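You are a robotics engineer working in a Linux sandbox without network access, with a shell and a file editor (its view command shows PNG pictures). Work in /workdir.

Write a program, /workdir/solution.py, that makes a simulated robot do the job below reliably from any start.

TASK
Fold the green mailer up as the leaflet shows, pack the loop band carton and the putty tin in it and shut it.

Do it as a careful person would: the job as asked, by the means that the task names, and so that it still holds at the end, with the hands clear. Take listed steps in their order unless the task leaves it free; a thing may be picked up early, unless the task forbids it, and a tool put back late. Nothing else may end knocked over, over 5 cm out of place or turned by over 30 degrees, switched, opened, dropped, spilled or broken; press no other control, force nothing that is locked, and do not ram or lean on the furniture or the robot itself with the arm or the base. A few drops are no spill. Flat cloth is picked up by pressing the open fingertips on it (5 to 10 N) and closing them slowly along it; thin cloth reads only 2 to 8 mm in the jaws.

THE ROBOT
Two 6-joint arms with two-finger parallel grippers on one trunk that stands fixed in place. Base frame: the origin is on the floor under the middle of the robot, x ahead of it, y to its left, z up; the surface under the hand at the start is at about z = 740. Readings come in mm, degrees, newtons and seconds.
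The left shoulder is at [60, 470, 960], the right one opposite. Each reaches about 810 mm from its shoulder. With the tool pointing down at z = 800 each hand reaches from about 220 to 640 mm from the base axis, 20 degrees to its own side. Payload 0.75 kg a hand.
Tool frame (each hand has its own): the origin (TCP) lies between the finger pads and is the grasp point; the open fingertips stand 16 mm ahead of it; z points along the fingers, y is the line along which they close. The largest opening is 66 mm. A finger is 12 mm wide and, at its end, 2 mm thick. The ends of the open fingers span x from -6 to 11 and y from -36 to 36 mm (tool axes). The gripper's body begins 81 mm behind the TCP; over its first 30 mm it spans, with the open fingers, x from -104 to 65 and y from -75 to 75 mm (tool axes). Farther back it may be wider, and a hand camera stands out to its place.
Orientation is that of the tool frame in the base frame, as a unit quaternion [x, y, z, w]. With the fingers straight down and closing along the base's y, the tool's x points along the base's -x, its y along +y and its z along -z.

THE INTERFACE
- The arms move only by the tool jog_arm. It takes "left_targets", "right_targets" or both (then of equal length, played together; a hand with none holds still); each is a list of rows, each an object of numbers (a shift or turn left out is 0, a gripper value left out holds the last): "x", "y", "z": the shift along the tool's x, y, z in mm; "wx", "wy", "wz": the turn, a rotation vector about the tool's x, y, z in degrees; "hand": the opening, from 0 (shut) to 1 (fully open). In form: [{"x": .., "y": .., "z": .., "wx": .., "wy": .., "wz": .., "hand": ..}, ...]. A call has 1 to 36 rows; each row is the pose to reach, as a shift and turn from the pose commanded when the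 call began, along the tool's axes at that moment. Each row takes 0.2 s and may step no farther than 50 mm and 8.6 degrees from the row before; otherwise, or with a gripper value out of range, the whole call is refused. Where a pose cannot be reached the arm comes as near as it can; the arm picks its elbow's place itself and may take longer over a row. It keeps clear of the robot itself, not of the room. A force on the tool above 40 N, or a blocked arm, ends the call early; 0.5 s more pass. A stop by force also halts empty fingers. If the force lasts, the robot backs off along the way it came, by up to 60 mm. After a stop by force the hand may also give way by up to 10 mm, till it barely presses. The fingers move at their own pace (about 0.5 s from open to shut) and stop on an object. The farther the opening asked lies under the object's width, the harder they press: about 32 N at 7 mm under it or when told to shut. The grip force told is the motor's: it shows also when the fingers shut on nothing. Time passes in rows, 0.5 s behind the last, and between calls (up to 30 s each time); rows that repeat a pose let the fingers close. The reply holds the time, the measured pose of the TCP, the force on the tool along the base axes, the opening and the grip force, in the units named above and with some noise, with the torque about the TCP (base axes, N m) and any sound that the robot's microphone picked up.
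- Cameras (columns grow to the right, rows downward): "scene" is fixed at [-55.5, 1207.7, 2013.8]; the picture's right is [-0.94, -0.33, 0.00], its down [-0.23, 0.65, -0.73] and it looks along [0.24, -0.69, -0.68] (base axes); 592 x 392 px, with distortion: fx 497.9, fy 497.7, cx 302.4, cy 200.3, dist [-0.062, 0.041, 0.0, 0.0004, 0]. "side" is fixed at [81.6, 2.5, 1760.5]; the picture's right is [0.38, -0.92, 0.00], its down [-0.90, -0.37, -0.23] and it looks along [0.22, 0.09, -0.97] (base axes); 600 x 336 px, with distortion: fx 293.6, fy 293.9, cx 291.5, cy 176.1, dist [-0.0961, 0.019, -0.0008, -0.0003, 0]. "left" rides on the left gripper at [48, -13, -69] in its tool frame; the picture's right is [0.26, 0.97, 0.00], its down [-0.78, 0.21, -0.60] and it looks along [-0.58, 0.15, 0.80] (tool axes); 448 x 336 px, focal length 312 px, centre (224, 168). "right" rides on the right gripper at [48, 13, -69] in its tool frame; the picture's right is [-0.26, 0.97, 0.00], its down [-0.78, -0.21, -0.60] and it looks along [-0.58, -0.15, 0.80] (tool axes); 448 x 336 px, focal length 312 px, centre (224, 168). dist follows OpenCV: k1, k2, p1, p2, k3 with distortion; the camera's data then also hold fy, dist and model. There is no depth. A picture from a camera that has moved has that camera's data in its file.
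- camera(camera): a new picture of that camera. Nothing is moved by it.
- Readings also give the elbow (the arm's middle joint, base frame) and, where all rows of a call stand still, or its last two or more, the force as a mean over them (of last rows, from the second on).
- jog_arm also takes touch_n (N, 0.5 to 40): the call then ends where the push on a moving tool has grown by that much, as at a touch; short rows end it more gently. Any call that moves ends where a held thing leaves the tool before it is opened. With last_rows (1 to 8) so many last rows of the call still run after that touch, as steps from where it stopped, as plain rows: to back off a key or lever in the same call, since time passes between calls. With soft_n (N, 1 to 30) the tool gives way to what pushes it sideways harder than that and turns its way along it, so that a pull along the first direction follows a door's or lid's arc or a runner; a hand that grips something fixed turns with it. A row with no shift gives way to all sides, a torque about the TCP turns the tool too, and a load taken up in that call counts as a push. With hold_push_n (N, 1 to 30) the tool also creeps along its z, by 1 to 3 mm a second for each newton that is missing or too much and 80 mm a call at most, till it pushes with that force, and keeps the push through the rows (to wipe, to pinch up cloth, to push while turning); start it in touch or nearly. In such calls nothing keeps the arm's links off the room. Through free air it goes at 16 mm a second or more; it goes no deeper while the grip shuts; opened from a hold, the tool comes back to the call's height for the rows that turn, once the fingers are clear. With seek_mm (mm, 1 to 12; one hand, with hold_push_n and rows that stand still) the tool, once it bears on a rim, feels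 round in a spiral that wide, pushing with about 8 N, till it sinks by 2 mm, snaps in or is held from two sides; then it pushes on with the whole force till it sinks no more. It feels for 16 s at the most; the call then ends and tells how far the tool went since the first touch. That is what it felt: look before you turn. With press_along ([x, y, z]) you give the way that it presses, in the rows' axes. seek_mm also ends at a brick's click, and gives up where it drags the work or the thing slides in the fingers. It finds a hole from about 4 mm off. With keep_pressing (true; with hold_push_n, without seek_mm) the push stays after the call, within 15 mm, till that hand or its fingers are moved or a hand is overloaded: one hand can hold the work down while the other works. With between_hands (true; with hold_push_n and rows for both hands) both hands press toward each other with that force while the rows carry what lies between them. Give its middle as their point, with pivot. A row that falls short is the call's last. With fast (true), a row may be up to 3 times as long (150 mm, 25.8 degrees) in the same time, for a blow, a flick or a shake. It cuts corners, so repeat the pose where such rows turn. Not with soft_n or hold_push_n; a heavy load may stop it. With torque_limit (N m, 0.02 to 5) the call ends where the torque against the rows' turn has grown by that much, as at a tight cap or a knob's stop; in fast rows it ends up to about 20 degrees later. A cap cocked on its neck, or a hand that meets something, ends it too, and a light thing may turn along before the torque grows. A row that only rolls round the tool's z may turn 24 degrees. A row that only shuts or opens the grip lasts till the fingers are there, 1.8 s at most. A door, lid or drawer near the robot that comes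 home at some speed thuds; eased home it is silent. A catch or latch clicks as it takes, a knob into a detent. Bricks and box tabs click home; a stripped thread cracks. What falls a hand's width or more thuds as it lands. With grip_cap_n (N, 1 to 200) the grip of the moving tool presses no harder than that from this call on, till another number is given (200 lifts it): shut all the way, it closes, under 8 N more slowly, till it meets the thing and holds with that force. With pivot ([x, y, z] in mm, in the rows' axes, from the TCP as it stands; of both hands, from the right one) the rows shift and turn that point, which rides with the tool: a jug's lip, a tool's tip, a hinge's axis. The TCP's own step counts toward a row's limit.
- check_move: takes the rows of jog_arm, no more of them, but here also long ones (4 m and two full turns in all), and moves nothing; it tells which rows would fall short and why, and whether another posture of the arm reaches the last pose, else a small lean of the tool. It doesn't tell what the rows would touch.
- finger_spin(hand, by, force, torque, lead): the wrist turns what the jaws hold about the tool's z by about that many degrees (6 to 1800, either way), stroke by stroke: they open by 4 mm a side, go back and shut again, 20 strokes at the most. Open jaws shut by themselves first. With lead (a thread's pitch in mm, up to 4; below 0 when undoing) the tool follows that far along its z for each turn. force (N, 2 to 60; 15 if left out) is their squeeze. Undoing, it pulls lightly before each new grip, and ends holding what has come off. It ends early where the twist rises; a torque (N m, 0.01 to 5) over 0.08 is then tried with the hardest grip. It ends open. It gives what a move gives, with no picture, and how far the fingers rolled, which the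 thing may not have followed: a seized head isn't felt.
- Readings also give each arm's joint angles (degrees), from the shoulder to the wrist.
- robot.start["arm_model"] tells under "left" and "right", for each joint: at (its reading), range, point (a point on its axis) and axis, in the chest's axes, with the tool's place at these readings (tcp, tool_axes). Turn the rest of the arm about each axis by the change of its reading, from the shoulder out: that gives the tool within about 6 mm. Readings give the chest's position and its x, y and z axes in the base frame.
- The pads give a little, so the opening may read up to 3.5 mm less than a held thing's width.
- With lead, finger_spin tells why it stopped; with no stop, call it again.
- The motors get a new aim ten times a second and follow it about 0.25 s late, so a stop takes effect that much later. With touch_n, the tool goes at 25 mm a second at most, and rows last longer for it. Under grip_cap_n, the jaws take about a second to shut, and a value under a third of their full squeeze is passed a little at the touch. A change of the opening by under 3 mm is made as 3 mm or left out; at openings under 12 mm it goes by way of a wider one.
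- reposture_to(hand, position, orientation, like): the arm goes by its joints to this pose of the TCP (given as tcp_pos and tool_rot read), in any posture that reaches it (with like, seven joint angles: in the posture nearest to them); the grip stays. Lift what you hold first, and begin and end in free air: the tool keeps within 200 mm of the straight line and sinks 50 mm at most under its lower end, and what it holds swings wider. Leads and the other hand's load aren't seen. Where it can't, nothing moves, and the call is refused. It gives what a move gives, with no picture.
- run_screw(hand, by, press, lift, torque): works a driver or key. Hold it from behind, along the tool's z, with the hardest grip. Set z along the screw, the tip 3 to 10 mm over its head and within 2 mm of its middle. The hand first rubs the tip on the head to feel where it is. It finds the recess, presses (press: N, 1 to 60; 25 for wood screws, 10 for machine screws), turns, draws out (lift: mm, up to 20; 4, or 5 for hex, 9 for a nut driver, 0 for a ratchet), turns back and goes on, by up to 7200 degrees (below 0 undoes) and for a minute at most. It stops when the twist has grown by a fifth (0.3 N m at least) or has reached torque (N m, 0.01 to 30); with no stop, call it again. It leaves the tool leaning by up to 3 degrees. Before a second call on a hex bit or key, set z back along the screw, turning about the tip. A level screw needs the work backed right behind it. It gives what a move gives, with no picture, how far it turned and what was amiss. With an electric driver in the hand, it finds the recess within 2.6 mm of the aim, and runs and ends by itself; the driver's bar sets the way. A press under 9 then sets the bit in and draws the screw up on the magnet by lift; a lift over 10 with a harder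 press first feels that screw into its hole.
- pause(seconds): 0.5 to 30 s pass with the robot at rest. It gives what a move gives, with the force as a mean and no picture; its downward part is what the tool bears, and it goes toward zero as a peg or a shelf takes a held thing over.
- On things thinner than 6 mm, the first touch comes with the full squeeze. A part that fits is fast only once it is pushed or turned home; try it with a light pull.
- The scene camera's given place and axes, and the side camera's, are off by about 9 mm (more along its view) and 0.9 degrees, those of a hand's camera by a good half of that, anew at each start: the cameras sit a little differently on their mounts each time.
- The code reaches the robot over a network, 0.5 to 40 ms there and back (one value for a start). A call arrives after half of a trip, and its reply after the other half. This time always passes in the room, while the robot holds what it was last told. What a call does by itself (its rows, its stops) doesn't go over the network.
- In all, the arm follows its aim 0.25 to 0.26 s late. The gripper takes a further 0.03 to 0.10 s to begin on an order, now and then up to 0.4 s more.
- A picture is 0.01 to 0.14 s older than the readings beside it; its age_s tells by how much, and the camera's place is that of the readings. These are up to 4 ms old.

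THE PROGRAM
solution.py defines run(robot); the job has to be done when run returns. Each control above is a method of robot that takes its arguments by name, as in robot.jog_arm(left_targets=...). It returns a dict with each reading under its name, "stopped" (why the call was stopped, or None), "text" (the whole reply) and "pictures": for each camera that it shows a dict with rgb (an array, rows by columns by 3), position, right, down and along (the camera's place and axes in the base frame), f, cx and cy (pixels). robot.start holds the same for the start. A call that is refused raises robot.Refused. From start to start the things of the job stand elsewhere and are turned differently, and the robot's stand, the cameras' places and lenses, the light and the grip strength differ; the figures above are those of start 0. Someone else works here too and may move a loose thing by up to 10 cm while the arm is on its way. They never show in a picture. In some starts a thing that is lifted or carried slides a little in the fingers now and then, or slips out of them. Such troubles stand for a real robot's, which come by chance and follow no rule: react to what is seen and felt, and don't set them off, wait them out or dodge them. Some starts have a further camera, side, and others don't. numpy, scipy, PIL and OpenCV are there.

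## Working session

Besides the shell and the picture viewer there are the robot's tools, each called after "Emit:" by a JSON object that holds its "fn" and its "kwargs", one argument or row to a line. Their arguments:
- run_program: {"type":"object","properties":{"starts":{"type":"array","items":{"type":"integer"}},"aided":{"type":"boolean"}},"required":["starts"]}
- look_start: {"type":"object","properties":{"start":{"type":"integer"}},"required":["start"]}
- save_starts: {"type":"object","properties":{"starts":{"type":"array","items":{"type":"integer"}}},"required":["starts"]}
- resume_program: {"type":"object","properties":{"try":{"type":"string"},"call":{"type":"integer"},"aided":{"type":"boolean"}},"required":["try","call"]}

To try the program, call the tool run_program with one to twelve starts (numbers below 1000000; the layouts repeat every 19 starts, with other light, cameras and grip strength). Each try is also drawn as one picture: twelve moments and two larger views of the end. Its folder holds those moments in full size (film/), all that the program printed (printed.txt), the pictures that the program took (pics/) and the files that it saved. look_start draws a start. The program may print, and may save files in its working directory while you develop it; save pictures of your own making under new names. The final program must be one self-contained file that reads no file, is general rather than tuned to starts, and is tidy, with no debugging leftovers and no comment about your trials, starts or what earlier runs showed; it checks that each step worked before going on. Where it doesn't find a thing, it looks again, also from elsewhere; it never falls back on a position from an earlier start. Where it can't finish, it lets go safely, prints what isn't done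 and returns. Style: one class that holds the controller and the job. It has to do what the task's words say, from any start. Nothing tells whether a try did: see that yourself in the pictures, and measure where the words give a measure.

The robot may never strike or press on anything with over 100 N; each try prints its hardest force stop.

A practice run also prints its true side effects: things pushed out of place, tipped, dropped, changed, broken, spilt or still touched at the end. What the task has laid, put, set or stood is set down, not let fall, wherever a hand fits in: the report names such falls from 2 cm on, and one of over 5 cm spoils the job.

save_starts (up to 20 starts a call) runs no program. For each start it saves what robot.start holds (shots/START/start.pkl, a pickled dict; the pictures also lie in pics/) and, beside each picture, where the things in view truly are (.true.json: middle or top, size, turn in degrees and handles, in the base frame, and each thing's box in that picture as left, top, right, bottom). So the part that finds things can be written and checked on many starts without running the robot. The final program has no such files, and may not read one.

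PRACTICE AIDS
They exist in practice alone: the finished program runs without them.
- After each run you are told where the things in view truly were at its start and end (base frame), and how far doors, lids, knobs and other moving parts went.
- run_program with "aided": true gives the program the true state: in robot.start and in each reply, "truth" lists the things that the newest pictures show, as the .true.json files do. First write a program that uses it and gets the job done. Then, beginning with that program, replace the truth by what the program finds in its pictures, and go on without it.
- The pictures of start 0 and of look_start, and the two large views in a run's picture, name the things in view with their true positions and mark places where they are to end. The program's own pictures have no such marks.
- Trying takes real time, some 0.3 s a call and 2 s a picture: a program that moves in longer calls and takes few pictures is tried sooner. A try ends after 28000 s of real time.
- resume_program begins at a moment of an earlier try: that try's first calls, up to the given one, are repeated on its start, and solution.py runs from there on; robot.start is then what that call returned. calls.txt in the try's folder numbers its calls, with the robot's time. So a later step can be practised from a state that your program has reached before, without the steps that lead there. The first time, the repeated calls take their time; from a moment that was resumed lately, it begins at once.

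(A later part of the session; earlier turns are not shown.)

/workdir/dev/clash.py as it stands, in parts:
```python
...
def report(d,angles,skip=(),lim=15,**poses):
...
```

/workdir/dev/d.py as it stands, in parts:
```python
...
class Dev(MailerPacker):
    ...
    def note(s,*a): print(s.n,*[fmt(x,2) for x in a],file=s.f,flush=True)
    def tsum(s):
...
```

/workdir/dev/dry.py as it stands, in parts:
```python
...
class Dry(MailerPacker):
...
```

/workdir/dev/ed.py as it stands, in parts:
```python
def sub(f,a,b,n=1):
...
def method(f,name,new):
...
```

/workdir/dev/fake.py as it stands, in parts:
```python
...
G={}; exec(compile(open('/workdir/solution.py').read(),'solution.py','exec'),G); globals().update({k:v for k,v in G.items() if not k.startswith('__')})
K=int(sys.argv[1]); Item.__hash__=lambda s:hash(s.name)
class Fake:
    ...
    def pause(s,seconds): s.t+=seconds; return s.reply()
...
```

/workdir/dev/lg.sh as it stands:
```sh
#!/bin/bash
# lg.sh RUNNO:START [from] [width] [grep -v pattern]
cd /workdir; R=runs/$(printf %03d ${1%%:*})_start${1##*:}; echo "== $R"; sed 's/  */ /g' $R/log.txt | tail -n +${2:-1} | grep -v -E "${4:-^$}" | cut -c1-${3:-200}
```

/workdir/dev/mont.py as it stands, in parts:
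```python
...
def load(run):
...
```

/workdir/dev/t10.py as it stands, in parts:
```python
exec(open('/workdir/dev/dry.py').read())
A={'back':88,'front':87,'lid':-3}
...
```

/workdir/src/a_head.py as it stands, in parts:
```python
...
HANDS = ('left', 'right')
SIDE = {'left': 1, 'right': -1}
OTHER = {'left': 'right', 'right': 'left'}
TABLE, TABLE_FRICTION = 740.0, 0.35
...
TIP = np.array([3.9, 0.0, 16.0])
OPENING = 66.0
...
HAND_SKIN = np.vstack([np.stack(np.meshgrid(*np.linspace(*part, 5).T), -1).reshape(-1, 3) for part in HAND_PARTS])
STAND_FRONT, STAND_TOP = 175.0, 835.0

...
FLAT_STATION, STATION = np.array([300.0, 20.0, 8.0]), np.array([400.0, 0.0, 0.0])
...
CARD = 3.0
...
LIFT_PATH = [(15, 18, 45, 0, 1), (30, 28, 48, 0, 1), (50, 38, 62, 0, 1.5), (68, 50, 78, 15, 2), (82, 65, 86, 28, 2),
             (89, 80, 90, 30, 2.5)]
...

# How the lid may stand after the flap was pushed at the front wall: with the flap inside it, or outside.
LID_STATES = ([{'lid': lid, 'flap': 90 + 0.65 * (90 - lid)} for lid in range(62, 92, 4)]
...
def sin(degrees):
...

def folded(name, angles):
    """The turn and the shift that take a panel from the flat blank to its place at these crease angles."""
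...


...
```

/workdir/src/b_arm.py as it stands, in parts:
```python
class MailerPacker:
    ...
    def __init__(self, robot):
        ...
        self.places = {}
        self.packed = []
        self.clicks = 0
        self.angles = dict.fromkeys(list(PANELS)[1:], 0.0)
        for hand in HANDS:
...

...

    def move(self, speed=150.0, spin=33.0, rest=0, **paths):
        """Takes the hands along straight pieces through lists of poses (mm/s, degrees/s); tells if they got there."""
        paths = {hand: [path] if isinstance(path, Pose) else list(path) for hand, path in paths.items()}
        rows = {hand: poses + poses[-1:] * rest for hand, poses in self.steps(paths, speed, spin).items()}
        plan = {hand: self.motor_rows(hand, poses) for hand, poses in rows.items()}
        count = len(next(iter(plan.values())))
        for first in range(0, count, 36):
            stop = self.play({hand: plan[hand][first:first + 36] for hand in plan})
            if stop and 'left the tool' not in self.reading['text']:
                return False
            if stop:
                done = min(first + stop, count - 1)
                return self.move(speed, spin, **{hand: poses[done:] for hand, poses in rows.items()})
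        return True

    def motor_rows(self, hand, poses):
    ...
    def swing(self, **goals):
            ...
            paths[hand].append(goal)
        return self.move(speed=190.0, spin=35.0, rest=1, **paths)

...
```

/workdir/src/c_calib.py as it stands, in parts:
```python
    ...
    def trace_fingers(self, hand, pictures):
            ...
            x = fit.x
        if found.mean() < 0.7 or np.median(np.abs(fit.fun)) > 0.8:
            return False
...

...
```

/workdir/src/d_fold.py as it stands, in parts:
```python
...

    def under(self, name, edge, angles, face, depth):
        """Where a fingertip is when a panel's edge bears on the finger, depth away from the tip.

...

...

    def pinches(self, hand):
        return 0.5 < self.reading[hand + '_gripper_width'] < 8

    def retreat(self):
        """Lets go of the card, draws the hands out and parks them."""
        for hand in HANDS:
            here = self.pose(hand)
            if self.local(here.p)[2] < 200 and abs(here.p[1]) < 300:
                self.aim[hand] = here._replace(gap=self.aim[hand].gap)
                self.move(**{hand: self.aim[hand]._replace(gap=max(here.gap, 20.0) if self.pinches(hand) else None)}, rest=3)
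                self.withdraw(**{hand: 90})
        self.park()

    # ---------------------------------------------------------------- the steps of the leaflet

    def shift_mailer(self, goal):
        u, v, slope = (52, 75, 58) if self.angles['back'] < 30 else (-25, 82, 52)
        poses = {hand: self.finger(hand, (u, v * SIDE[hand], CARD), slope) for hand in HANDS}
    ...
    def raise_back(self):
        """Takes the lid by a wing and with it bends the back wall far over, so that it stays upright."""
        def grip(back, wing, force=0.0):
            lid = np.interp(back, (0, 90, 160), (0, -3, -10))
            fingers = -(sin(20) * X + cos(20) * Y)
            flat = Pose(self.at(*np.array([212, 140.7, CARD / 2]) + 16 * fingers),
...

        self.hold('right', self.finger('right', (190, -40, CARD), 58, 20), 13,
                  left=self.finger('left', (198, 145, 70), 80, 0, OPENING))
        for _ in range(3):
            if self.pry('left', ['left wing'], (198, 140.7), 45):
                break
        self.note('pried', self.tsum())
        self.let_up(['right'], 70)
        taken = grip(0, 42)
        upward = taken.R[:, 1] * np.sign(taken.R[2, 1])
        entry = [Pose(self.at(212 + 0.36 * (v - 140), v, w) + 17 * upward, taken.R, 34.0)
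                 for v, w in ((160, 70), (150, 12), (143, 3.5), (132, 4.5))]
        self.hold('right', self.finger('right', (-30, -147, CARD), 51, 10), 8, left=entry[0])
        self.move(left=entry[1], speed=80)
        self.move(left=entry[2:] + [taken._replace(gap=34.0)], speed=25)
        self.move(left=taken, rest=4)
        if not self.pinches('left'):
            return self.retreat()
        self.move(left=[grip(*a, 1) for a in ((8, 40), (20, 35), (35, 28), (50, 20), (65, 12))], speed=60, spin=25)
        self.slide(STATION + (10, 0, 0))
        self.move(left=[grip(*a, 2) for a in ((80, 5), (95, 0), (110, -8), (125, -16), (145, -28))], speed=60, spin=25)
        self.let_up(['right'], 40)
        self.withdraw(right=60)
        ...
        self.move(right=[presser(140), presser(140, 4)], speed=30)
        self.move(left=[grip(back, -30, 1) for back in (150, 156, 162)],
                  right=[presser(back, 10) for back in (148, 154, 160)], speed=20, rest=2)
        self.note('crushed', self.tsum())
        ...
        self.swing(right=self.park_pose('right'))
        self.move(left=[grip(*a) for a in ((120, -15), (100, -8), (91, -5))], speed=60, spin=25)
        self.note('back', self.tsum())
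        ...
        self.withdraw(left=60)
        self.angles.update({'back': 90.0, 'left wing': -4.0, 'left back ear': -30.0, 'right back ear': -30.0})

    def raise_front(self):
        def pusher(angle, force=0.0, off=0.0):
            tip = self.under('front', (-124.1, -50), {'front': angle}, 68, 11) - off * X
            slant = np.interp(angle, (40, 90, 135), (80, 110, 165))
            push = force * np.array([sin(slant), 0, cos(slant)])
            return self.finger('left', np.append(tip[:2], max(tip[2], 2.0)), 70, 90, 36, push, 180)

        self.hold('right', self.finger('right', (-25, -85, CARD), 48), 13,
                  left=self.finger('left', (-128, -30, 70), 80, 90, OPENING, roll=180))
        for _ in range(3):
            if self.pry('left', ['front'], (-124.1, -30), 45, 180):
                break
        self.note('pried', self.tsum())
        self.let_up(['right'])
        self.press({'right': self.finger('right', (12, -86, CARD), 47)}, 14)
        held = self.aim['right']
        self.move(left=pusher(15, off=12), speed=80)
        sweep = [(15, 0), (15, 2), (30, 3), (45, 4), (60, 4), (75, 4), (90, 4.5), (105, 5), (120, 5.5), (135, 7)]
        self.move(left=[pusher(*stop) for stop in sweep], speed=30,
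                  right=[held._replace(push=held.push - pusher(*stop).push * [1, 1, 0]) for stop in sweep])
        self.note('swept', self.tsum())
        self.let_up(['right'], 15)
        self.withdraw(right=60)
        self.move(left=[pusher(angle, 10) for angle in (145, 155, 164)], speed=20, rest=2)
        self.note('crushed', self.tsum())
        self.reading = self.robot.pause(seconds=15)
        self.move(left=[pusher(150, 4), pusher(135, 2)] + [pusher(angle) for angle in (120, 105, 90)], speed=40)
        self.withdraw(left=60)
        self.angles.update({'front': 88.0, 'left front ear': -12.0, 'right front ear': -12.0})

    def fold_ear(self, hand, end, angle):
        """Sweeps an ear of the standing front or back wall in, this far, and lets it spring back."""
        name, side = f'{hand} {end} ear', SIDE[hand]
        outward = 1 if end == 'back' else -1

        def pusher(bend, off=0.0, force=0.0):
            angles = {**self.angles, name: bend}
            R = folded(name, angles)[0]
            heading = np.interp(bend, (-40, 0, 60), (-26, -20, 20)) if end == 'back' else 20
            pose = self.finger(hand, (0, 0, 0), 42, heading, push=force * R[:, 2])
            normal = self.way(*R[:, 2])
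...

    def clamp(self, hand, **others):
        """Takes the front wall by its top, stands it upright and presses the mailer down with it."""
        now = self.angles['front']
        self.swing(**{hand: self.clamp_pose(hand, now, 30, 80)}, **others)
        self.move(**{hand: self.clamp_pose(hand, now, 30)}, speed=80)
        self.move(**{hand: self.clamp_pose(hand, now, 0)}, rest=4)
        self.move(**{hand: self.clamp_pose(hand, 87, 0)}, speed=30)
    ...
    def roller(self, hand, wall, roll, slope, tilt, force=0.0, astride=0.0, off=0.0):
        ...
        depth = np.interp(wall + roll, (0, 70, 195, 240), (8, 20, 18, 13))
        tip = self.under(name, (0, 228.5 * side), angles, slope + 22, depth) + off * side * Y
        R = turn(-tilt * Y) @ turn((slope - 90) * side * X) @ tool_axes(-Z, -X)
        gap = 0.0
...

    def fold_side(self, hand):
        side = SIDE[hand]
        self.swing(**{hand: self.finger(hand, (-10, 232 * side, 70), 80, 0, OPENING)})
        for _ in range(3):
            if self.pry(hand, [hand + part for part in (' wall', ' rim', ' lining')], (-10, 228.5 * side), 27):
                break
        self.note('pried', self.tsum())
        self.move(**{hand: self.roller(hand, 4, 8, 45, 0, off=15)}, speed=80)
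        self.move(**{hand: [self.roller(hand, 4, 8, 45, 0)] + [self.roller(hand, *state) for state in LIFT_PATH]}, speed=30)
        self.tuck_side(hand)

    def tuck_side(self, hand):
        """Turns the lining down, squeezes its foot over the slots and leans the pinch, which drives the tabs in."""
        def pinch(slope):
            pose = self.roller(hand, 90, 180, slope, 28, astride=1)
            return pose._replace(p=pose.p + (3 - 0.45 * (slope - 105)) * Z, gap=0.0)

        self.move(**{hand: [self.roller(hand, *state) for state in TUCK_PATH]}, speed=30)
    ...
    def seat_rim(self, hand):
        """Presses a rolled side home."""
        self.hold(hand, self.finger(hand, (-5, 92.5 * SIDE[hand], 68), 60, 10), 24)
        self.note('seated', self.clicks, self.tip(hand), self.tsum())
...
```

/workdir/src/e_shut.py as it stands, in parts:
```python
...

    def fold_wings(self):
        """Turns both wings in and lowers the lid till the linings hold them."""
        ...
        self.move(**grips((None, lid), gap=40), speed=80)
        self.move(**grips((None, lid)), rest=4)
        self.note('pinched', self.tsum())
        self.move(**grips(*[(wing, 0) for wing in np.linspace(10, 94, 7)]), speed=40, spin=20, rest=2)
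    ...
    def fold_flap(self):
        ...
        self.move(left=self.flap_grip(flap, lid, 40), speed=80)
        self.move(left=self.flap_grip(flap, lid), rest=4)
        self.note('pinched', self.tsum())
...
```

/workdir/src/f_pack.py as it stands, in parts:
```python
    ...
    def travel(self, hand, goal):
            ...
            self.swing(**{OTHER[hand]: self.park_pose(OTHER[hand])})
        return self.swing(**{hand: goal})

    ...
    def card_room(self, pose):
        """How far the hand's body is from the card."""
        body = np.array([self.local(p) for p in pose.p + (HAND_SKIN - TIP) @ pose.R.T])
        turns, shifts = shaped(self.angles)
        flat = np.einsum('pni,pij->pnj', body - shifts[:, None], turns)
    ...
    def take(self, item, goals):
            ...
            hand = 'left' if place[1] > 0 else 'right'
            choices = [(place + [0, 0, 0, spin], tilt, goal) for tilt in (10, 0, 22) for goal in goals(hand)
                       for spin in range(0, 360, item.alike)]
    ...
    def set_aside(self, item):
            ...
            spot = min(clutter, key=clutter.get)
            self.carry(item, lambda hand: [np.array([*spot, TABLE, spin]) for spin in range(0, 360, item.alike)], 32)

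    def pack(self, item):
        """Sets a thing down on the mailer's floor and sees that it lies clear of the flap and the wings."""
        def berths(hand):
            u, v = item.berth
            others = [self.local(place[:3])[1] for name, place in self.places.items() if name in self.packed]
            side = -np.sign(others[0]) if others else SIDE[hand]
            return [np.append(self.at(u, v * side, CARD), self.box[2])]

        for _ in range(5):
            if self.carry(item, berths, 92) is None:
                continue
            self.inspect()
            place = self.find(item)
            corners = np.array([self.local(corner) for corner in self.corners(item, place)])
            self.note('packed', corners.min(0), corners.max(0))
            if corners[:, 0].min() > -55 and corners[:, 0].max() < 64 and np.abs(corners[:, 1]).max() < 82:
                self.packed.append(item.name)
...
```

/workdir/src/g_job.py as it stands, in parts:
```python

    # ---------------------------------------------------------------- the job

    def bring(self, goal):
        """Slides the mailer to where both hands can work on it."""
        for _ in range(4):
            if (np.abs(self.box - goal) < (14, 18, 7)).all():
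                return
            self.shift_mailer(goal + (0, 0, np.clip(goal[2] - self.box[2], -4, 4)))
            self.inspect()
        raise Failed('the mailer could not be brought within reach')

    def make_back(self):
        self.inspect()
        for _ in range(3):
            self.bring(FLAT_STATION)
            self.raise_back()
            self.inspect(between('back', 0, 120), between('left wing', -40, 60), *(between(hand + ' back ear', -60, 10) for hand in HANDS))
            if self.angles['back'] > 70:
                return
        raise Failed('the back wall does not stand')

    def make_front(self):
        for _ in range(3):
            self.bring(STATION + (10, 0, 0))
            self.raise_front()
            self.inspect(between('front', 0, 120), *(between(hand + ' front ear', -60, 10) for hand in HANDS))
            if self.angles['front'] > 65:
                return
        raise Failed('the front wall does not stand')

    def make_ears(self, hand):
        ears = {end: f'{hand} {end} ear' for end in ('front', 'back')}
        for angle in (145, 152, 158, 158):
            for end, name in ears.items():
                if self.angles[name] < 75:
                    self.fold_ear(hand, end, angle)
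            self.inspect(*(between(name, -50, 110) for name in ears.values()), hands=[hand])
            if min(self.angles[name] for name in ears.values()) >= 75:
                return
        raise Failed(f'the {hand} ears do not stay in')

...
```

```bash
cd /workdir; cat dev/ed.py; cat > dev/t20.py <<'E'
exec(open('/workdir/dev/dry.py').read())
for box in ((410,0,0),(424,-18,-7),(396,18,7)):
  d=Dry(box,{'back':86,'left back ear':-30,'right back ear':-30})
  def pusher(angle,v,s1,h1):
    tip=d.under('front',(-124.1,v),{'front':angle},68,11)
    return d.finger('left',np.append(tip[:2],max(tip[2],2.0)),np.interp(angle,(75,150),(70,s1)),np.interp(angle,(75,150),(90,h1)),36,(0,0,0),180)
  for v,s1,h1 in((-50,56,90),(-50,56,75),(-55,55,65))[:3 if box[0]==410 else 2]:
      print(box,'v',v,s1,h1)
      for a in(105,135,155):
        an={**d.angles,'front':a}
        print('  ',a,report(d,an,('floor','front','table'),3,left=pusher(a,v,s1,h1),right=d.finger('right',(16,-86,CARD),47,0)))
d=Dry((400,0,0),{'back':83,'front':87,'left back ear':86,'right back ear':86})
for h in HANDS:
  for b,off,out in((83,30,70),(83,30,0),(91,0,0)):
    an={**d.angles,'back':b}; tip=d.local(d.on('flap',(262,(60+out)*SIDE[h],-5-off),an))
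    print(h,b,off,report(d,an,(),25,**{h:d.finger(h,tip,25,-15),OTHER[h]:d.clamp_pose(OTHER[h],87,0)}))
E
python3 dev/t20.py
```

```text
def sub(f,a,b,n=1):
    f='/workdir/src/'+f; s=open(f).read(); assert s.count(a)>=1,(f,a); assert n==0 or s.count(a)==n,(f,a,s.count(a)); open(f,'w').write(s.replace(a,b))
def method(f,name,new):
    import re
    f='/workdir/src/'+f; s=open(f).read(); i=s.index(f'    def {name}(')
    m=re.search(r'\n    (def |@static|# -----)',s[i+5:]); j=i+5+m.start()+1 if m else len(s)
    open(f,'w').write(s[:i]+(new.strip('\n')+'\n'+('\n' if m else '') if new.strip() else '')+s[j:])
(410, 0, 0) v -50 56 90
   105 l 51,-26,65,-14  | r 97,73,37,-28 cam/right front ear:2 | hh 38 finger/rail
   135 l 50,-32,62,-10  | r 97,73,37,-28  | hh 29 housing/motor
   155 l 50,-36,60,-8  | r 97,73,37,-28  | hh 20 housing/motor
(410, 0, 0) v -50 56 75
   105 l 55,-26,61,-19  | r 97,73,37,-28 cam/right front ear:2 | hh 37 finger/rail
   135 l 59,-32,52,-20  | r 97,73,37,-28  | hh 30 finger/rail
   155 l 62,-36,46,-19  | r 97,73,37,-28  | hh 31 finger/rail
(410, 0, 0) v -55 55 65
   105 l 55,-25,59,-22  | r 97,73,37,-28 cam/right front ear:2 | hh 34 finger/rail
   135 l 63,-32,46,-26  | r 97,73,37,-28  | hh 27 finger/rail
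   155 l 67,-36,38,-27  | r 97,73,37,-28  | hh 29 finger/rail
(424, -18, -7) v -50 56 90
   105 l 48,-25,64,-22  | r 103,82,33,-33 cam/right front ear:2 | hh 38 finger/rail
   135 l 47,-31,60,-19  | r 103,82,33,-33  | hh 29 housing/motor
   155 l 46,-35,58,-16  | r 103,82,33,-33  | hh 20 housing/motor
(424, -18, -7) v -50 56 75
   105 l 52,-24,59,-27  | r 103,82,33,-33 cam/right front ear:2 | hh 37 finger/rail
   135 l 56,-29,50,-29  | r 103,82,33,-33  | hh 30 finger/rail
   155 l 58,-33,44,-28  | r 103,82,33,-33  | hh 31 finger/rail
(396, 18, 7) v -50 56 90
   105 l 54,-27,67,-6  | r 90,66,42,-25 cam/right front ear:2 | hh 38 finger/rail
   135 l 53,-33,65,-3  | r 90,66,42,-25  | hh 29 housing/motor
   155 l 53,-37,63,-0  | r 90,66,42,-25  | hh 20 housing/motor
(396, 18, 7) v -50 56 75
   105 l 57,-27,63,-11  | r 90,66,42,-25 cam/right front ear:2 | hh 37 finger/rail
   135 l 62,-34,54,-11  | r 90,66,42,-25  | hh 30 finger/rail
   155 l 65,-39,49,-10  | r 90,66,42,-25  | hh 31 finger/rail
left 83 30 l 64,67,81,-17  | r 113,78,25,-114 finger/front:0 finger/right front ear:10 cam/right front ear:15 | hh 246 finger/housing
left 83 30 l 53,67,77,-10  | r 113,78,25,-114 finger/front:0 finger/right front ear:10 cam/right front ear:15 | hh 197 finger/housing
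left 91 0 l 75,70,71,-18 finger/flap:0 finger/lid:17 finger/left wing:24 | r 113,78,25,-114 finger/front:0 finger/right front ear:10 cam/right front ear:15 | hh 156 finger/housing
right 83 30 r 64,67,81,-17  | l 113,78,25,-114 finger/front:0 finger/left front ear:10 cam/left front ear:15 | hh 246 finger/housing
right 83 30 r 53,67,77,-10  | l 113,78,25,-114 finger/front:0 finger/left front ear:10 cam/left front ear:15 | hh 197 finger/housing
right 91 0 r 75,70,71,-18 finger/flap:0 finger/lid:17 finger/right wing:24 | l 113,78,25,-114 finger/front:0 finger/left front ear:10 cam/left front ear:15 | hh 156 finger/housing
```

```bash
cd /workdir; cat > dev/mf.py <<'E'
import sys; sys.path.insert(0,'/workdir/dev')
from mont import load
import numpy as np
for a in sys.argv[1:]:
    o=[]
    for r in load(a):
        for h in('left','right'):
            F=r['reply'].get(h+'_ft_force')
            if F is not None and r['kind']=='jog_arm' and np.linalg.norm(F)>27: o.append(f"{r['n']}{h[0]}:{np.linalg.norm(F):.0f}")
    print(a,' '.join(o))
E
python3 dev/mf.py 64:14 64:7 64:3; python3 dev/rd.py 64:14 207-208 right; python3 dev/rd.py 64:14 244-245 left;  python3 dev/rd.py 64:7 299-300 right; python3 dev/rd.py 64:7 338-339 left; bash dev/lg.sh 64:7 0 250 | grep -E "^3(4|5|6)[0-9] LOC|^380"
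```

```text
64:14 
64:7 172l:27 219l:29 222l:29 224l:28 395r:30 396r:27 413r:28
64:3 
207 aim -5,-92,76 g 0 push 0.0,0.0,0.0 err 2.4,-0.2,0.9 rot 0.0,-0.1,-0.1 F 2,1,4 gap 0.0 24.3  []
208 aim -5,-92,69 g 0 push 0.0,0.0,-24.0 err 2.1,-0.9,-1.7 rot -0.2,0.3,-0.4 F 3,3,22 gap 0.0 23.6  []
244 aim -5,92,76 g 0 push 0.0,0.0,0.0 err 0.0,-0.2,1.8 rot -0.1,-0.2,-0.2 F 2,-1,4 gap 0.0 23.0  []
245 aim -5,92,69 g 0 push 0.0,0.0,-24.0 err -0.6,0.8,-2.1 rot -0.2,0.1,0.3 F 9,-6,21 gap 0.0 23.2  []
299 aim -5,-93,76 g 0 push 0.0,0.0,0.0 err 1.3,-0.4,1.1 rot -0.2,-0.2,-0.3 F 2,1,4 gap 0.0 14.9  []
300 aim -5,-93,69 g 0 push 0.0,0.0,-24.0 err 0.9,-1.4,-1.7 rot -0.2,0.1,-0.5 F 4,2,22 gap 0.0 15.4  []
338 aim -5,92,76 g 0 push 0.0,0.0,0.0 err 0.8,1.0,1.2 rot 0.0,-0.2,-0.1 F 2,-1,5 gap 0.0 15.7  []
339 aim -5,92,69 g 0 push 0.0,0.0,-24.0 err 1.5,1.7,-1.2 rot -0.0,0.2,0.6 F 4,-2,24 gap 0.0 15.0  []
342 LOC 402,-7,1 d 1.8,-0.3,-0.2 sh 0.85 LWT=90(80) LIW=90(100) RWT=90(80) RIW=90(99)
347 LOC 401,-5,0 d 0.6,1.7,-0.6 sh 0.80 LWT=90(80) LIW=90(100) RWT=90(80) RIW=90(99)
365 LOC 393,-3,-1 d 0.9,1.8,-0.1 sh 0.82 LWT=90(80) LIW=90(100) RWT=90(80) RIW=90(99)
380 packed r -10,-36,8 e 2.9,17.3,55.6 F -5,-7,-1 g54 stopped in row 10 (right hand): the force on the tool passed its limit at 40 N (the readings are from after th @293,81,746 y-27 t4 BW:90.5 FW:89.3 L:12.3 LBE:89.6 LLW:-6.7 RBE:89.6 RFE:89.5 RIW:99
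380 carried True 3.30,17.22,55.60 T 377,-25,809 y178 t5
```

```bash
cd /workdir; cp -r src dev/src_064; cat > dev/p1.py <<'E'
exec(open('/workdir/dev/ed.py').read())
sub('c_calib.py','np.median(np.abs(fit.fun)) > 0.8','np.median(np.abs(fit.fun)) > 2')
# ---- moving: a stop is a failure of the step
method('b_arm.py','move','''
    def move(self, speed=150.0, spin=33.0, rest=0, **paths):
        """Takes the hands along straight pieces through lists of poses (mm/s, degrees/s)."""
        paths = {hand: [path] if isinstance(path, Pose) else list(path) for hand, path in paths.items()}
        rows = {hand: poses + poses[-1:] * rest for hand, poses in self.steps(paths, speed, spin).items()}
        plan = {hand: self.motor_rows(hand, poses) for hand, poses in rows.items()}
        count = len(next(iter(plan.values())))
        for first in range(0, count, 36):
            stop = self.play({hand: plan[hand][first:first + 36] for hand in plan})
            if stop and 'left the tool' not in self.reading['text']:
                raise Failed('a hand met something on its way')
            if stop:
                done = min(first + stop, count - 1)
                return self.move(speed, spin, **{hand: poses[done:] for hand, poses in rows.items()})
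''')
sub('b_arm.py','        return self.move(speed=190.0, spin=35.0, rest=1, **paths)','        self.move(speed=190.0, spin=35.0, rest=1, **paths)')
sub('f_pack.py','        return self.swing(**{hand: goal})','        self.swing(**{hand: goal})')
sub('b_arm.py','        self.packed = []\n','        self.packed = []\n        self.load = None\n')
# ---- front wall
method('d_fold.py','raise_front','''
    def raise_front(self):
        """Gets a finger under the front wall and bends it far over, so that it stays upright."""
        def pusher(angle, force=0.0, off=0.0):
            tip = self.under('front', (-124.1, -50), {'front': angle}, 68, 11) - off * X
            slant = np.interp(angle, (40, 90, 155), (80, 105, 165))
            slope, heading = (np.interp(angle, (75, 150), ends) for ends in ((70, 56), (90, 75)))
            return self.finger('left', np.append(tip[:2], max(tip[2], 2.0)), slope, heading, 36,
                               force * np.array([sin(slant), 0, cos(slant)]), 180)

        def sweep(stops, **how):
            self.move(left=[pusher(*stop) for stop in stops], **how,
                      right=[held._replace(push=held.push - pusher(*stop).push * [1, 1, 0]) for stop in stops])

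        start, holder = max(15, self.angles['front'] - 5), self.finger('right', (16, -86, CARD), 47)
        if self.angles['front'] < 10:
            self.hold('right', self.finger('right', (-25, -85, CARD), 48), 13,
                      left=self.finger('left', (-128, -30, 70), 80, 90, OPENING, roll=180))
            self.pry_up('left', ['front'], (-124.1, -30), 45, 180)
            self.let_up(['right'])
            self.press({'right': holder}, 14)
        else:
            self.hold('right', holder, 14, left=raised(pusher(start, off=12), 70))
        held = self.aim['right']
        self.move(left=pusher(start, off=12), speed=80)
        angles = np.linspace(start, 156, 11)
        sweep([(start, 0)] + list(zip(angles, np.interp(angles, (15, 45, 90, 135, 156), (2, 4, 4.5, 7, 11)))), speed=30, rest=2)
        self.note('crushed', self.tsum())
        self.reading = self.robot.pause(seconds=15)
        sweep([(145, 4), (135, 2), (120, 0), (105, 0), (90, 0)], speed=40)
        self.let_up(['right'], 15)
        self.withdraw(left=60, right=60)
        self.angles.update({'front': 88.0, 'left front ear': -12.0, 'right front ear': -12.0})

    def right_back(self, hand):
        """Pushes the lid from behind till the back wall is upright again."""
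        def pusher(back, off=0.0, out=0.0):
            tip = self.on('flap', (262, (60 + out) * SIDE[hand], -5 - off), {**self.angles, 'back': back})
            return self.finger(hand, self.local(tip), 25, -15)

        now = self.angles['back']
        self.swing(**{hand: pusher(now, 30, 80)})
        self.move(**{hand: [pusher(now, 30), pusher(now), pusher(91)]}, speed=60, rest=2)
        self.note('righted', self.tsum())
        self.move(**{hand: [pusher(now, 30), pusher(now, 30, 80)]}, speed=100)
        self.angles['back'] = 88.0
''')
sub('d_fold.py','''    def under(self, name''','''    def pry_up(self, *how):
        if not any(self.pry(*how) for _ in range(3)):
            raise Failed('the edge of the card could not be lifted')
        self.note('pried', self.tsum())

    def under(self, name''')
sub('d_fold.py','''        for _ in range(3):
            if self.pry(hand, [hand + part for part in (' wall', ' rim', ' lining')], (-10, 228.5 * side), 27):
                break
        self.note('pried', self.tsum())
''','''        self.pry_up(hand, [hand + part for part in (' wall', ' rim', ' lining')], (-10, 228.5 * side), 27)
''')
sub('a_head.py','def folded(name, angles):','''def raised(pose, height):
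    return pose._replace(p=pose.p + height * Z)


def folded(name, angles):''')
E
python3 dev/p1.py; grep -n "_replace(p=.* \* Z)" src/*.py | cut -c1-170
```

```text
src/a_head.py:154:    return pose._replace(p=pose.p + height * Z)
src/d_fold.py:24:        self.move(**{hand: pose._replace(p=pose.p + 8 * Z) for hand, pose in poses.items()}, speed=100)
src/d_fold.py:25:        self.move(**{hand: [pose._replace(p=pose.p + Z, push=-f * Z) for f in (0, force)] for hand, pose in poses.items()},
src/d_fold.py:35:            paths[hand] = [self.aim[hand], free, free, free._replace(p=free.p + height * Z)]
src/d_fold.py:56:        self.swing(**{hand: holder._replace(p=holder.p + 70 * Z)}, **others)
src/d_fold.py:151:        self.swing(**{hand: pose._replace(p=pose.p + 80 * Z) for hand, pose in poses.items()})
src/f_pack.py:61:        joints = [self.joints_for(hand, pose._replace(p=pose.p + lift * Z)) for lift in (0, 80)]
src/f_pack.py:84:            peek = grip._replace(p=grip.p + 85 * Z + (item.offset + 35 - tilt) * turn(place[3] * Z)[:, 0])
src/f_pack.py:86:                peek = grip._replace(p=grip.p + 85 * Z)
src/f_pack.py:91:                self.move(**{hand: peek._replace(p=peek.p + 60 * Z)})
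src/f_pack.py:95:            self.move(**{hand: grip._replace(p=grip.p + 50 * Z)})
src/f_pack.py:128:            down = down._replace(p=down.p - shift * turn(goal[3] * Z)[:, 0])
```

```bash
cd /workdir; cat > dev/p2.py <<'E'
exec(open('/workdir/dev/ed.py').read())
sub('d_fold.py','pose._replace(p=pose.p + 8 * Z)','raised(pose, 8)')
sub('d_fold.py','free._replace(p=free.p + height * Z)','raised(free, height)')
sub('d_fold.py','holder._replace(p=holder.p + 70 * Z)','raised(holder, 70)')
sub('d_fold.py','pose._replace(p=pose.p + 80 * Z)','raised(pose, 80)')
sub('f_pack.py','pose._replace(p=pose.p + lift * Z)','raised(pose, lift)')
sub('f_pack.py','grip._replace(p=grip.p + 85 * Z)','raised(grip, 85)')
sub('f_pack.py','peek._replace(p=peek.p + 60 * Z)','raised(peek, 60)')
sub('f_pack.py','grip._replace(p=grip.p + 50 * Z)','raised(grip, 50)')
method('d_fold.py','pinches','''
    def pinches(self, hand):
        return 0.5 < self.reading[hand + '_gripper_width'] < 8

    def pinch(self, **poses):
        """Shuts the fingers on the card."""
        self.move(**poses, rest=4)
        if not all(self.pinches(hand) for hand in poses):
            raise Failed('the fingers did not get hold of the card')
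''')
method('d_fold.py','retreat','''
    def retreat(self):
        """Sets down what is carried, lets go of the card, draws the hands out and parks them."""
        for hand in HANDS:
            self.anchor(hand)
        if self.load:
            self.put_back()
        for hand in HANDS:
            here = self.aim[hand]
            if self.box is not None and here.p[2] < TABLE + 260 and abs(here.p[1]) < 300:
                self.move(**{hand: here._replace(gap=20.0 if self.pinches(hand) else None)}, rest=3)
                self.withdraw(**{hand: 90})
        self.park()
''')
sub('d_fold.py','''        self.hold('right', self.finger('right', (190, -40, CARD), 58, 20), 13,
                  left=self.finger('left', (198, 145, 70), 80, 0, OPENING))
        for _ in range(3):
            if self.pry('left', ['left wing'], (198, 140.7), 45):
                break
        self.note('pried', self.tsum())
        self.let_up(['right'], 70)
        taken = grip(0, 42)
        upward = taken.R[:, 1] * np.sign(taken.R[2, 1])
        entry = [Pose(self.at(212 + 0.36 * (v - 140), v, w) + 17 * upward, taken.R, 34.0)
                 for v, w in ((160, 70), (150, 12), (143, 3.5), (132, 4.5))]
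        self.hold('right', self.finger('right', (-30, -147, CARD), 51, 10), 8, left=entry[0])
        self.move(left=entry[1], speed=80)
        self.move(left=entry[2:] + [taken._replace(gap=34.0)], speed=25)
        self.move(left=taken, rest=4)
        if not self.pinches('left'):
            return self.retreat()
        self.move(left=[grip(*a, 1) for a in ((8, 40), (20, 35), (35, 28), (50, 20), (65, 12))], speed=60, spin=25)
        self.slide(STATION + (10, 0, 0))
        self.move(left=[grip(*a, 2) for a in ((80, 5), (95, 0), (110, -8), (125, -16), (145, -28))], speed=60, spin=25)
''','''        start = max(self.angles['back'], 0)
        if start < 5 and self.angles['left wing'] < 12:
            self.hold('right', self.finger('right', (190, -40, CARD), 58, 20), 13,
                      left=self.finger('left', (198, 145, 70), 80, 0, OPENING))
            self.pry_up('left', ['left wing'], (198, 140.7), 45)
            self.let_up(['right'], 70)
        taken = grip(start)
        if start < 5:
            upward = taken.R[:, 1] * np.sign(taken.R[2, 1])
            entry = [Pose(self.at(212 + 0.36 * (v - 140), v, w) + 17 * upward, taken.R, 34.0)
                     for v, w in ((160, 70), (150, 12), (143, 3.5), (132, 4.5))]
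        else:
            middle = (taken.p + self.on('left wing', (206, 126, 0), self.angles)) / 2
            entry = [Pose(middle - off * taken.R[:, 2], taken.R, OPENING) for off in (70, 30, 0)]
        self.hold('right', self.finger('right', (-30, -147, CARD), 51, 10), 8, left=entry[0])
        self.move(left=entry[1], speed=80)
        self.move(left=entry[2:] + [taken._replace(gap=34.0)], speed=25)
        self.pinch(left=taken)
        self.move(left=[grip(back, 1) for back in np.linspace(start, 65, 7)[1:]], speed=60, spin=25)
        self.slide(STATION + (10, 0, 0))
        self.move(left=[grip(back, 2) for back in (80, 95, 110, 125, 145)], speed=60, spin=25)
        if not self.pinches('left'):
            raise Failed('the lid slipped from the fingers')
''')
sub('d_fold.py','''        def grip(back, wing, force=0.0):
            lid = np.interp(back, (0, 90, 160), (0, -3, -10))
''','''        def grip(back, force=0.0):
            lid = np.interp(back, (0, 90, 160), (0, -3, -10))
            wing = np.interp(back, (0, 20, 50, 91, 125, 147), (42, 35, 20, -3, -16, -30))
''')
sub('d_fold.py','grip(back, -30, 1)','grip(back, 1)',2)
sub('d_fold.py','[grip(*a) for a in ((120, -15), (100, -8), (91, -5))]','[grip(back) for back in (120, 100, 91)]')
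sub('d_fold.py','presser(back, 10) for','presser(back, 14) for')
sub('d_fold.py',"self.move(**{hand: self.clamp_pose(hand, now, 0)}, rest=4)","self.pinch(**{hand: self.clamp_pose(hand, now, 0)})")
sub('d_fold.py','''    def clamp(self, hand, **others):''','''    def clamp(self, hand):''')
sub('d_fold.py','''now, 30, 80)}, **others)''','''now, 30, 80)})''')
sub('d_fold.py','(-5, 92.5 * SIDE[hand], 68), 60, 10), 24)','(-5, 91.5 * SIDE[hand], 68), 60, 10), 29)')
sub('d_fold.py','''slope + 22, depth) + off * side * Y''','''slope + 22, depth)
        tip += off * np.array([0, side * sin(max(wall + roll, 90)), -cos(max(wall + roll, 90))])''')
method('d_fold.py','fold_side','''
    def fold_side(self, hand):
        """Stands a side wall up and rolls its lining in, starting from wherever they stand."""
        side, creases = SIDE[hand], [hand + part for part in (' wall', ' rim', ' lining')]
        wall, roll = self.angles[creases[0]], self.angles[creases[1]] + self.angles[creases[2]]
        if wall < 10:
            self.swing(**{hand: self.finger(hand, (-10, 232 * side, 70), 80, 0, OPENING)})
            self.pry_up(hand, creases, (-10, 228.5 * side), 27)
        path = [(4, 8, 45, 0, 0)] + LIFT_PATH
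        if wall >= 10:
            path = [(wall - 4, roll, *state[2:]) for state in path if state[0] <= wall][-1:] + [
                (state[0], max(state[1], roll), *state[2:]) for state in path if state[0] > wall]
            self.swing(**{hand: raised(self.roller(hand, *path[0][:4], off=25), 60)})
        self.move(**{hand: self.roller(hand, *path[0][:4], off=15)}, speed=80)
        self.move(**{hand: [self.roller(hand, *state) for state in path]}, speed=30)
        self.tuck_side(hand)
''')
sub('e_shut.py',"        self.move(**grips((None, lid)), rest=4)\n","        self.pinch(**grips((None, lid)))\n") if 'def fold_wings' in open('/workdir/src/e_shut.py').read() else None
sub('e_shut.py',"self.move(left=self.flap_grip(flap, lid), rest=4)","self.pinch(left=self.flap_grip(flap, lid))")
# ---- packing
sub('f_pack.py','for tilt in (10, 0, 22)','for tilt in (10, 0, 16)')
sub('f_pack.py','''        body = np.array([self.local(p) for p in pose.p + (HAND_SKIN - TIP) @ pose.R.T])
''','''        body = np.array([self.local(p) for p in pose.p + (np.vstack([HAND_SKIN, FINGER_SKIN]) - TIP) @ pose.R.T])
''')
sub('a_head.py','STAND_FRONT, STAND_TOP','''FINGER_SKIN = np.array([(x, y, 16 - s) for s in range(30, 66, 5) for x in (-1 - 0.33 * s, 9 + 0.22 * s) for y in (-30, 30)])
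STAND_FRONT, STAND_TOP''')
method('f_pack.py','carry','''
    def route(self, start, goal):
        """The poses by which a thing is carried: low over the table, round the lid and over the side wall."""
        def at(pose, height, aside=0.0):
            v = self.local(pose.p)[1]
            return pose._replace(p=np.append(pose.p[:2], TABLE + height) + self.way(0, np.sign(v) * max(aside - abs(v), 0), 0))

        if self.angles['back'] < 30:
            return [at(start, 32), at(goal, 32)]
        if abs(self.local(start.p)[1]) < 190:
            return [at(start, 88), at(goal, 88)]
        gate = goal._replace(p=self.at(self.local(goal.p)[0], np.sign(self.local(start.p)[1]), 0))
        return [at(start, 32), at(start, 36, 275), at(gate, 40, 275), at(gate, 88, 175), at(goal, 88)]

    def carry(self, item, goals):
        """Picks a thing up and sets it down at a goal; tells whether it stayed in the fingers."""
        hand, tilt, goal = self.take(item, goals)
        down = self.item_grip(item, goal, tilt, item.width - 6)
        self.load = hand, item, [self.aim[hand]]
        for pose in self.route(self.aim[hand], down):
            if self.holds(hand, item):
                self.swing(**{hand: pose})
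                self.load[2].append(pose)
        if self.holds(hand, item):
            shift = (self.slid(hand, item, tilt) if item is CARTON else 0.0) * turn(goal[3] * Z)[:, 0]
            self.move(**{hand: [pose._replace(p=pose.p - shift) for pose in (self.aim[hand], down)]}, speed=50, rest=1)
        kept, self.load = self.holds(hand, item), None
        self.note('carried', kept, self.pose(hand).p - down.p, self.titem(item))
        self.places[item.name] = self.pose(hand).p
        self.let_go(hand, item.width + 8)
        return kept

    def put_back(self):
        """Takes the carried thing back along its way and sets it down where it was."""
        (hand, item, poses), self.load = self.load, None
        if self.holds(hand, item):
            self.move(**{hand: poses[::-1]}, speed=80, rest=1)
        self.let_go(hand, item.width + 8)
''')
sub('f_pack.py','for spin in range(0, 360, item.alike)], 32)','for spin in range(0, 360, item.alike)])')
method('f_pack.py','pack','''
    def pack(self, item):
        """Sets a thing down on the mailer's floor, on the side that is still free."""
        def berths(hand):
            u, v = item.berth
            others = [self.local(self.places[name][:3])[1] for name in self.packed]
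            return [np.append(self.at(u, v * (-np.sign(others[0]) if others else SIDE[hand]), CARD), self.box[2])]

        self.carry(item, berths)

    def lies_inside(self, item):
        """Whether a thing lies on the mailer's floor, clear of where the flap and the wings go."""
        corners = np.array([self.local(corner) for corner in self.corners(item, self.find(item))])
        self.note('packed', corners.min(0), corners.max(0))
        return corners[:, 0].min() > -55 and corners[:, 0].max() < 64 and np.abs(corners[:, 1]).max() < 82
''')
sub('a_head.py','''# How the lid may stand''','''# How a side may stand when its lining has not caught.
SIDE_STATES = [(wall, min(0.5 * roll, 90), roll - min(0.5 * roll, 90)) for wall in range(0, 91, 6) for roll in range(0, 181, 15)]

# How the lid may stand''')
open('/workdir/src/g_job.py','w').write('''
    # ---------------------------------------------------------------- the job

    def repeat(self, what, step, done, doubts=()):
        """Does a step and looks at what came of it, up to four times."""
        for _ in range(4):
            try:
                step()
            except Failed as trouble:
                self.note('TROUBLE', what, trouble, self.tsum())
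                self.retreat()
            self.inspect(*doubts)
            if done():
                return
            self.note('AGAIN', what)
        raise Failed(what)

    def bring(self, goal):
        """Slides the mailer to where both hands can work on it."""
        def near():
            return (np.abs(self.box - goal) < (14, 18, 7)).all()

        if not near():
            self.repeat('the mailer is not within reach',
                        lambda: self.shift_mailer(goal + (0, 0, np.clip(goal[2] - self.box[2], -4, 4))), near)

    def make_back(self):
        def step():
            if self.angles['back'] < 5:
                self.bring(FLAT_STATION)
            self.raise_back()

        self.inspect()
        self.repeat('the back wall does not stand', step, lambda: self.angles['back'] > 70,
                    [between('back', 0, 120), between('left wing', -40, 60), *(between(hand + ' back ear', -60, 10) for hand in HANDS)])

    def make_front(self):
        def step():
            self.bring(STATION + (10, 0, 0))
            self.raise_front()

        self.repeat('the front wall does not stand', step, lambda: self.angles['front'] > 70,
                    [between('front', 0, 120), *(between(hand + ' front ear', -60, 10) for hand in HANDS)])

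    def ears_in(self, hand):
        return self.angles[hand + ' wall'] > 30 or min(self.angles[f'{hand} {end} ear'] for end in ('front', 'back')) >= 75

    def rolled(self, hand):
        return self.angles[hand + ' wall'] > 82 and self.angles[hand + ' rim'] + self.angles[hand + ' lining'] > 165

    @staticmethod
    def ear_doubts(hand):
        return [between(f'{hand} {end} ear', -50, 110) for end in ('front', 'back')]

    def make_ears(self, hand):
        for angle in (145, 152, 158):
            if self.ears_in(hand):
                return
            for end in ('front', 'back'):
                if self.angles[f'{hand} {end} ear'] < 75:
                    self.fold_ear(hand, end, angle)
            self.inspect(*self.ear_doubts(hand), hands=[hand])

    def make_side(self, hand):
        if not self.ears_in(hand):
            raise Failed(f'the {hand} ears do not stay in')
        if self.angles['back'] < 85.5:
            self.right_back(hand)
        self.fold_side(hand)
        if self.clicks:
            self.seat_rim(hand)

    def holding(self, hand, *steps):
        """Has the other hand do these steps while this one holds the mailer by its front wall."""
        self.clamp(hand)
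        self.inspect(hands=[OTHER[hand]])
        for step in steps:
            step(OTHER[hand])
        self.unclamp(hand)

    def make_left_ears(self):
        self.repeat('the left ears do not stay in', lambda: self.holding('right', self.make_ears),
                    lambda: self.ears_in('left'), self.ear_doubts('left'))

    def roll_side(self, hand):
        creases = [hand + part for part in (' wall', ' rim', ' lining')]
        self.repeat(f'the {hand} side is not rolled in', lambda: self.holding(OTHER[hand], self.make_ears, self.make_side),
                    lambda: self.rolled(hand), [[dict(zip(creases, state)) for state in SIDE_STATES]])

    def pack_both(self):
        for item in (CARTON, TIN):
            self.repeat(f'the {item.name} is not packed', lambda: self.pack(item), lambda: self.lies_inside(item))
            self.packed.append(item.name)

    def shut(self):
        self.repeat('the wings are not turned in', self.fold_wings,
                    lambda: self.angles['lid'] > 15 and min(self.angles[hand + ' wing'] for hand in HANDS) > 70,
                    [between('lid', 0, 70), *(between(hand + ' wing', -10, 100) for hand in HANDS)])

        def step():
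            self.fold_flap()
            self.inspect(between('lid', 10, 70), between('flap', 0, 100), hands=['left'])
            self.tuck_flap()
            self.let_up(['right'], 50)

        self.repeat('the lid is not shut', step, lambda: self.angles['lid'] > 83 and self.angles['flap'] > 80, [LID_STATES])

    def stages(self):
        return [('cal', self.survey), ('aside', lambda: [self.set_aside(item) for item in (CARTON, TIN)]),
                ('back', self.make_back), ('front', self.make_front), ('ears', self.make_left_ears),
                ('right', lambda: self.roll_side('right')), ('left', lambda: self.roll_side('left')),
                ('packed', self.pack_both), ('shut', self.shut), ('end', self.park)]
''')
E
python3 dev/p2.py; grep -c "def fold_wings" src/d_fold.py src/e_shut.py; sh dev/go.sh; for s in 7 3; do python3 dev/fake.py $s 12 | cut -c1-200; done
```

```text
src/d_fold.py:0
src/e_shut.py:1
calls 253 pics 43 sim s 407 cpu 32
    d.tag=name; step(); d.snap(name)
                ~~~~^^
  File "solution.py", line 1615, in make_back
    self.repeat('the back wall does not stand', step, lambda: self.angles['back'] > 70,
    ~~~~~~~~~~~^^^^^^^^^^^^^^^^^^^^^^^^^^^^^^^^^^^^^^^^^^^^^^^^^^^^^^^^^^^^^^^^^^^^^^^^
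                [between('back', 0, 120), between('left wing', -40, 60), *(between(hand + ' back ear', -60, 10) for hand in HANDS)])
                ^^^^^^^^^^^^^^^^^^^^^^^^^^^^^^^^^^^^^^^^^^^^^^^^^^^^^^^^^^^^^^^^^^^^^^^^^^^^^^^^^^^^^^^^^^^^^^^^^^^^^^^^^^^^^^^^^^^^
  File "solution.py", line 1597, in repeat
    raise Failed(what)
Failed: the back wall does not stand



calls 249 pics 41 sim s 403 cpu 33
    d.tag=name; step(); d.snap(name)
                ~~~~^^
  File "solution.py", line 1615, in make_back
    self.repeat('the back wall does not stand', step, lambda: self.angles['back'] > 70,
    ~~~~~~~~~~~^^^^^^^^^^^^^^^^^^^^^^^^^^^^^^^^^^^^^^^^^^^^^^^^^^^^^^^^^^^^^^^^^^^^^^^^
                [between('back', 0, 120), between('left wing', -40, 60), *(between(hand + ' back ear', -60, 10) for hand in HANDS)])
                ^^^^^^^^^^^^^^^^^^^^^^^^^^^^^^^^^^^^^^^^^^^^^^^^^^^^^^^^^^^^^^^^^^^^^^^^^^^^^^^^^^^^^^^^^^^^^^^^^^^^^^^^^^^^^^^^^^^^
  File "solution.py", line 1597, in repeat
    raise Failed(what)
Failed: the back wall does not stand
```

```bash
cd /workdir; tail -8 dev/fake.py; sed -i 's/^K=int(sys.argv\[1\]);/_pry=MailerPacker.pry; MailerPacker.pry=lambda s,*a:_pry(s,*a) or True\nK=int(sys.argv[1]);/' dev/fake.py; for s in 7 3; do (python3 dev/fake.py $s 14 | cut -c1-160 > /tmp/f$s.txt) & done; wait; cat /tmp/f7.txt /tmp/f3.txt
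```

```text
            g=s.r[camera+'_gripper_width']
            for sg in(1,-1):
                P=np.array([(-1.05,33,16),(8.91,33,16),(8.91,34.67,16),(14.49,45.26,-10),(-9.67,35.24,-10),(-15,38,-35),(18,52,-35)])+[0,g/2-33,0]
                cv2.fillConvexPoly(im,cv2.convexHull(np.int32(project(pic,c,A,P*[1,sg,1])*8)),(50,50,50),shift=3)
            pic['rgb']=cv2.GaussianBlur(im,(0,0),0.7)
        return s.reply(pics={camera:pic})
t=time.time(); f=Fake(); G['run'](f); print('calls',f.n,'pics',f.pics,'sim s',round(f.t),'cpu',round(time.time()-t))
if os.path.exists('log.txt'): print(''.join(l[:170]+'\n' for l in open('log.txt').read().split('\n')[-int(sys.argv[2]) if len(sys.argv)>2 else 0:] if 'heard' not in l and 'click, click' not in l))
calls 439 pics 75 sim s 968 cpu 84
  File "solution.py", line 1753, in run
    try: main(d)
         ~~~~^^^
  File "solution.py", line 1832, in main
    d.tag=name; step(); d.snap(name)
                ~~~~^^
  File "solution.py", line 1687, in shut
    self.repeat('the lid is not shut', step, lambda: self.angles['lid'] > 83 and self.angles['flap'] > 80, [LID_STATES])
    ~~~~~~~~~~~^^^^^^^^^^^^^^^^^^^^^^^^^^^^^^^^^^^^^^^^^^^^^^^^^^^^^^^^^^^^^^^^^^^^^^^^^^^^^^^^^^^^^^^^^^^^^^^^^^^^^^^^^
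  File "solution.py", line 1597, in repeat
    raise Failed(what)
Failed: the lid is not shut



calls 349 pics 64 sim s 735 cpu 69
340 pushed 114,66.50,2.50 4.62,7.10,-11.07 
341 opened 
342 shut 
348 LOC 403,-4,-1 d  sh 0.86 FW=88(0) BW=85(0) L=88(0) TF=93(0) LFE=91(0) LBE=90(0) LOW=88(0) LWT=91(0) LIW=90(0) LLW=88(0) RFE=90(0) RBE=90(0) ROW=84(0) RWT=92
348 SNAP shut
349 SNAP end
```

```bash
cd /workdir; python3 dev/fake.py 7 150 | cut -c1-130 | grep -E "LOC|TROUBLE|AGAIN|SNAP" | tail -14
```

```text
336 LOC 404,-3,-1 d  sh 0.89 FW=87(0) BW=86(0) L=45(0) TF=60(0) LFE=91(0) LBE=90(0) LOW=88(0) LWT=91(0) LIW=90(0) LLW=88(0) RFE=90
352 LOC 404,-3,-1 d  sh 0.87 FW=87(0) BW=85(0) L=88(0) TF=76(0) LFE=91(0) LBE=90(0) LOW=88(0) LWT=91(0) LIW=90(0) LLW=88(0) RFE=90
352 AGAIN the lid is not shut
365 LOC 404,-3,-1 d  sh 0.86 FW=87(0) BW=85(0) L=45(0) TF=60(0) LFE=91(0) LBE=90(0) LOW=87(0) LWT=91(0) LIW=90(0) LLW=87(0) RFE=90
381 LOC 405,-3,-1 d  sh 0.87 FW=87(0) BW=84(0) L=88(0) TF=74(0) LFE=91(0) LBE=90(0) LOW=87(0) LWT=92(0) LIW=90(0) LLW=87(0) RFE=90
381 AGAIN the lid is not shut
394 LOC 405,-3,-1 d  sh 0.89 FW=87(0) BW=84(0) L=45(0) TF=60(0) LFE=91(0) LBE=90(0) LOW=87(0) LWT=91(0) LIW=90(0) LLW=87(0) RFE=90
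410 LOC 405,-3,-1 d  sh 0.87 FW=87(0) BW=83(0) L=89(0) TF=72(0) LFE=91(0) LBE=90(0) LOW=86(0) LWT=92(0) LIW=90(0) LLW=87(0) RFE=91
410 AGAIN the lid is not shut
423 LOC 405,-3,-1 d  sh 0.90 FW=87(0) BW=83(0) L=45(0) TF=60(0) LFE=91(0) LBE=90(0) LOW=86(0) LWT=92(0) LIW=90(0) LLW=87(0) RFE=91
439 LOC 406,-3,-1 d  sh 0.86 FW=87(0) BW=82(0) L=89(0) TF=70(0) LFE=90(0) LBE=90(0) LOW=86(0) LWT=92(0) LIW=90(0) LLW=87(0) RFE=90
439 AGAIN the lid is not shut
```

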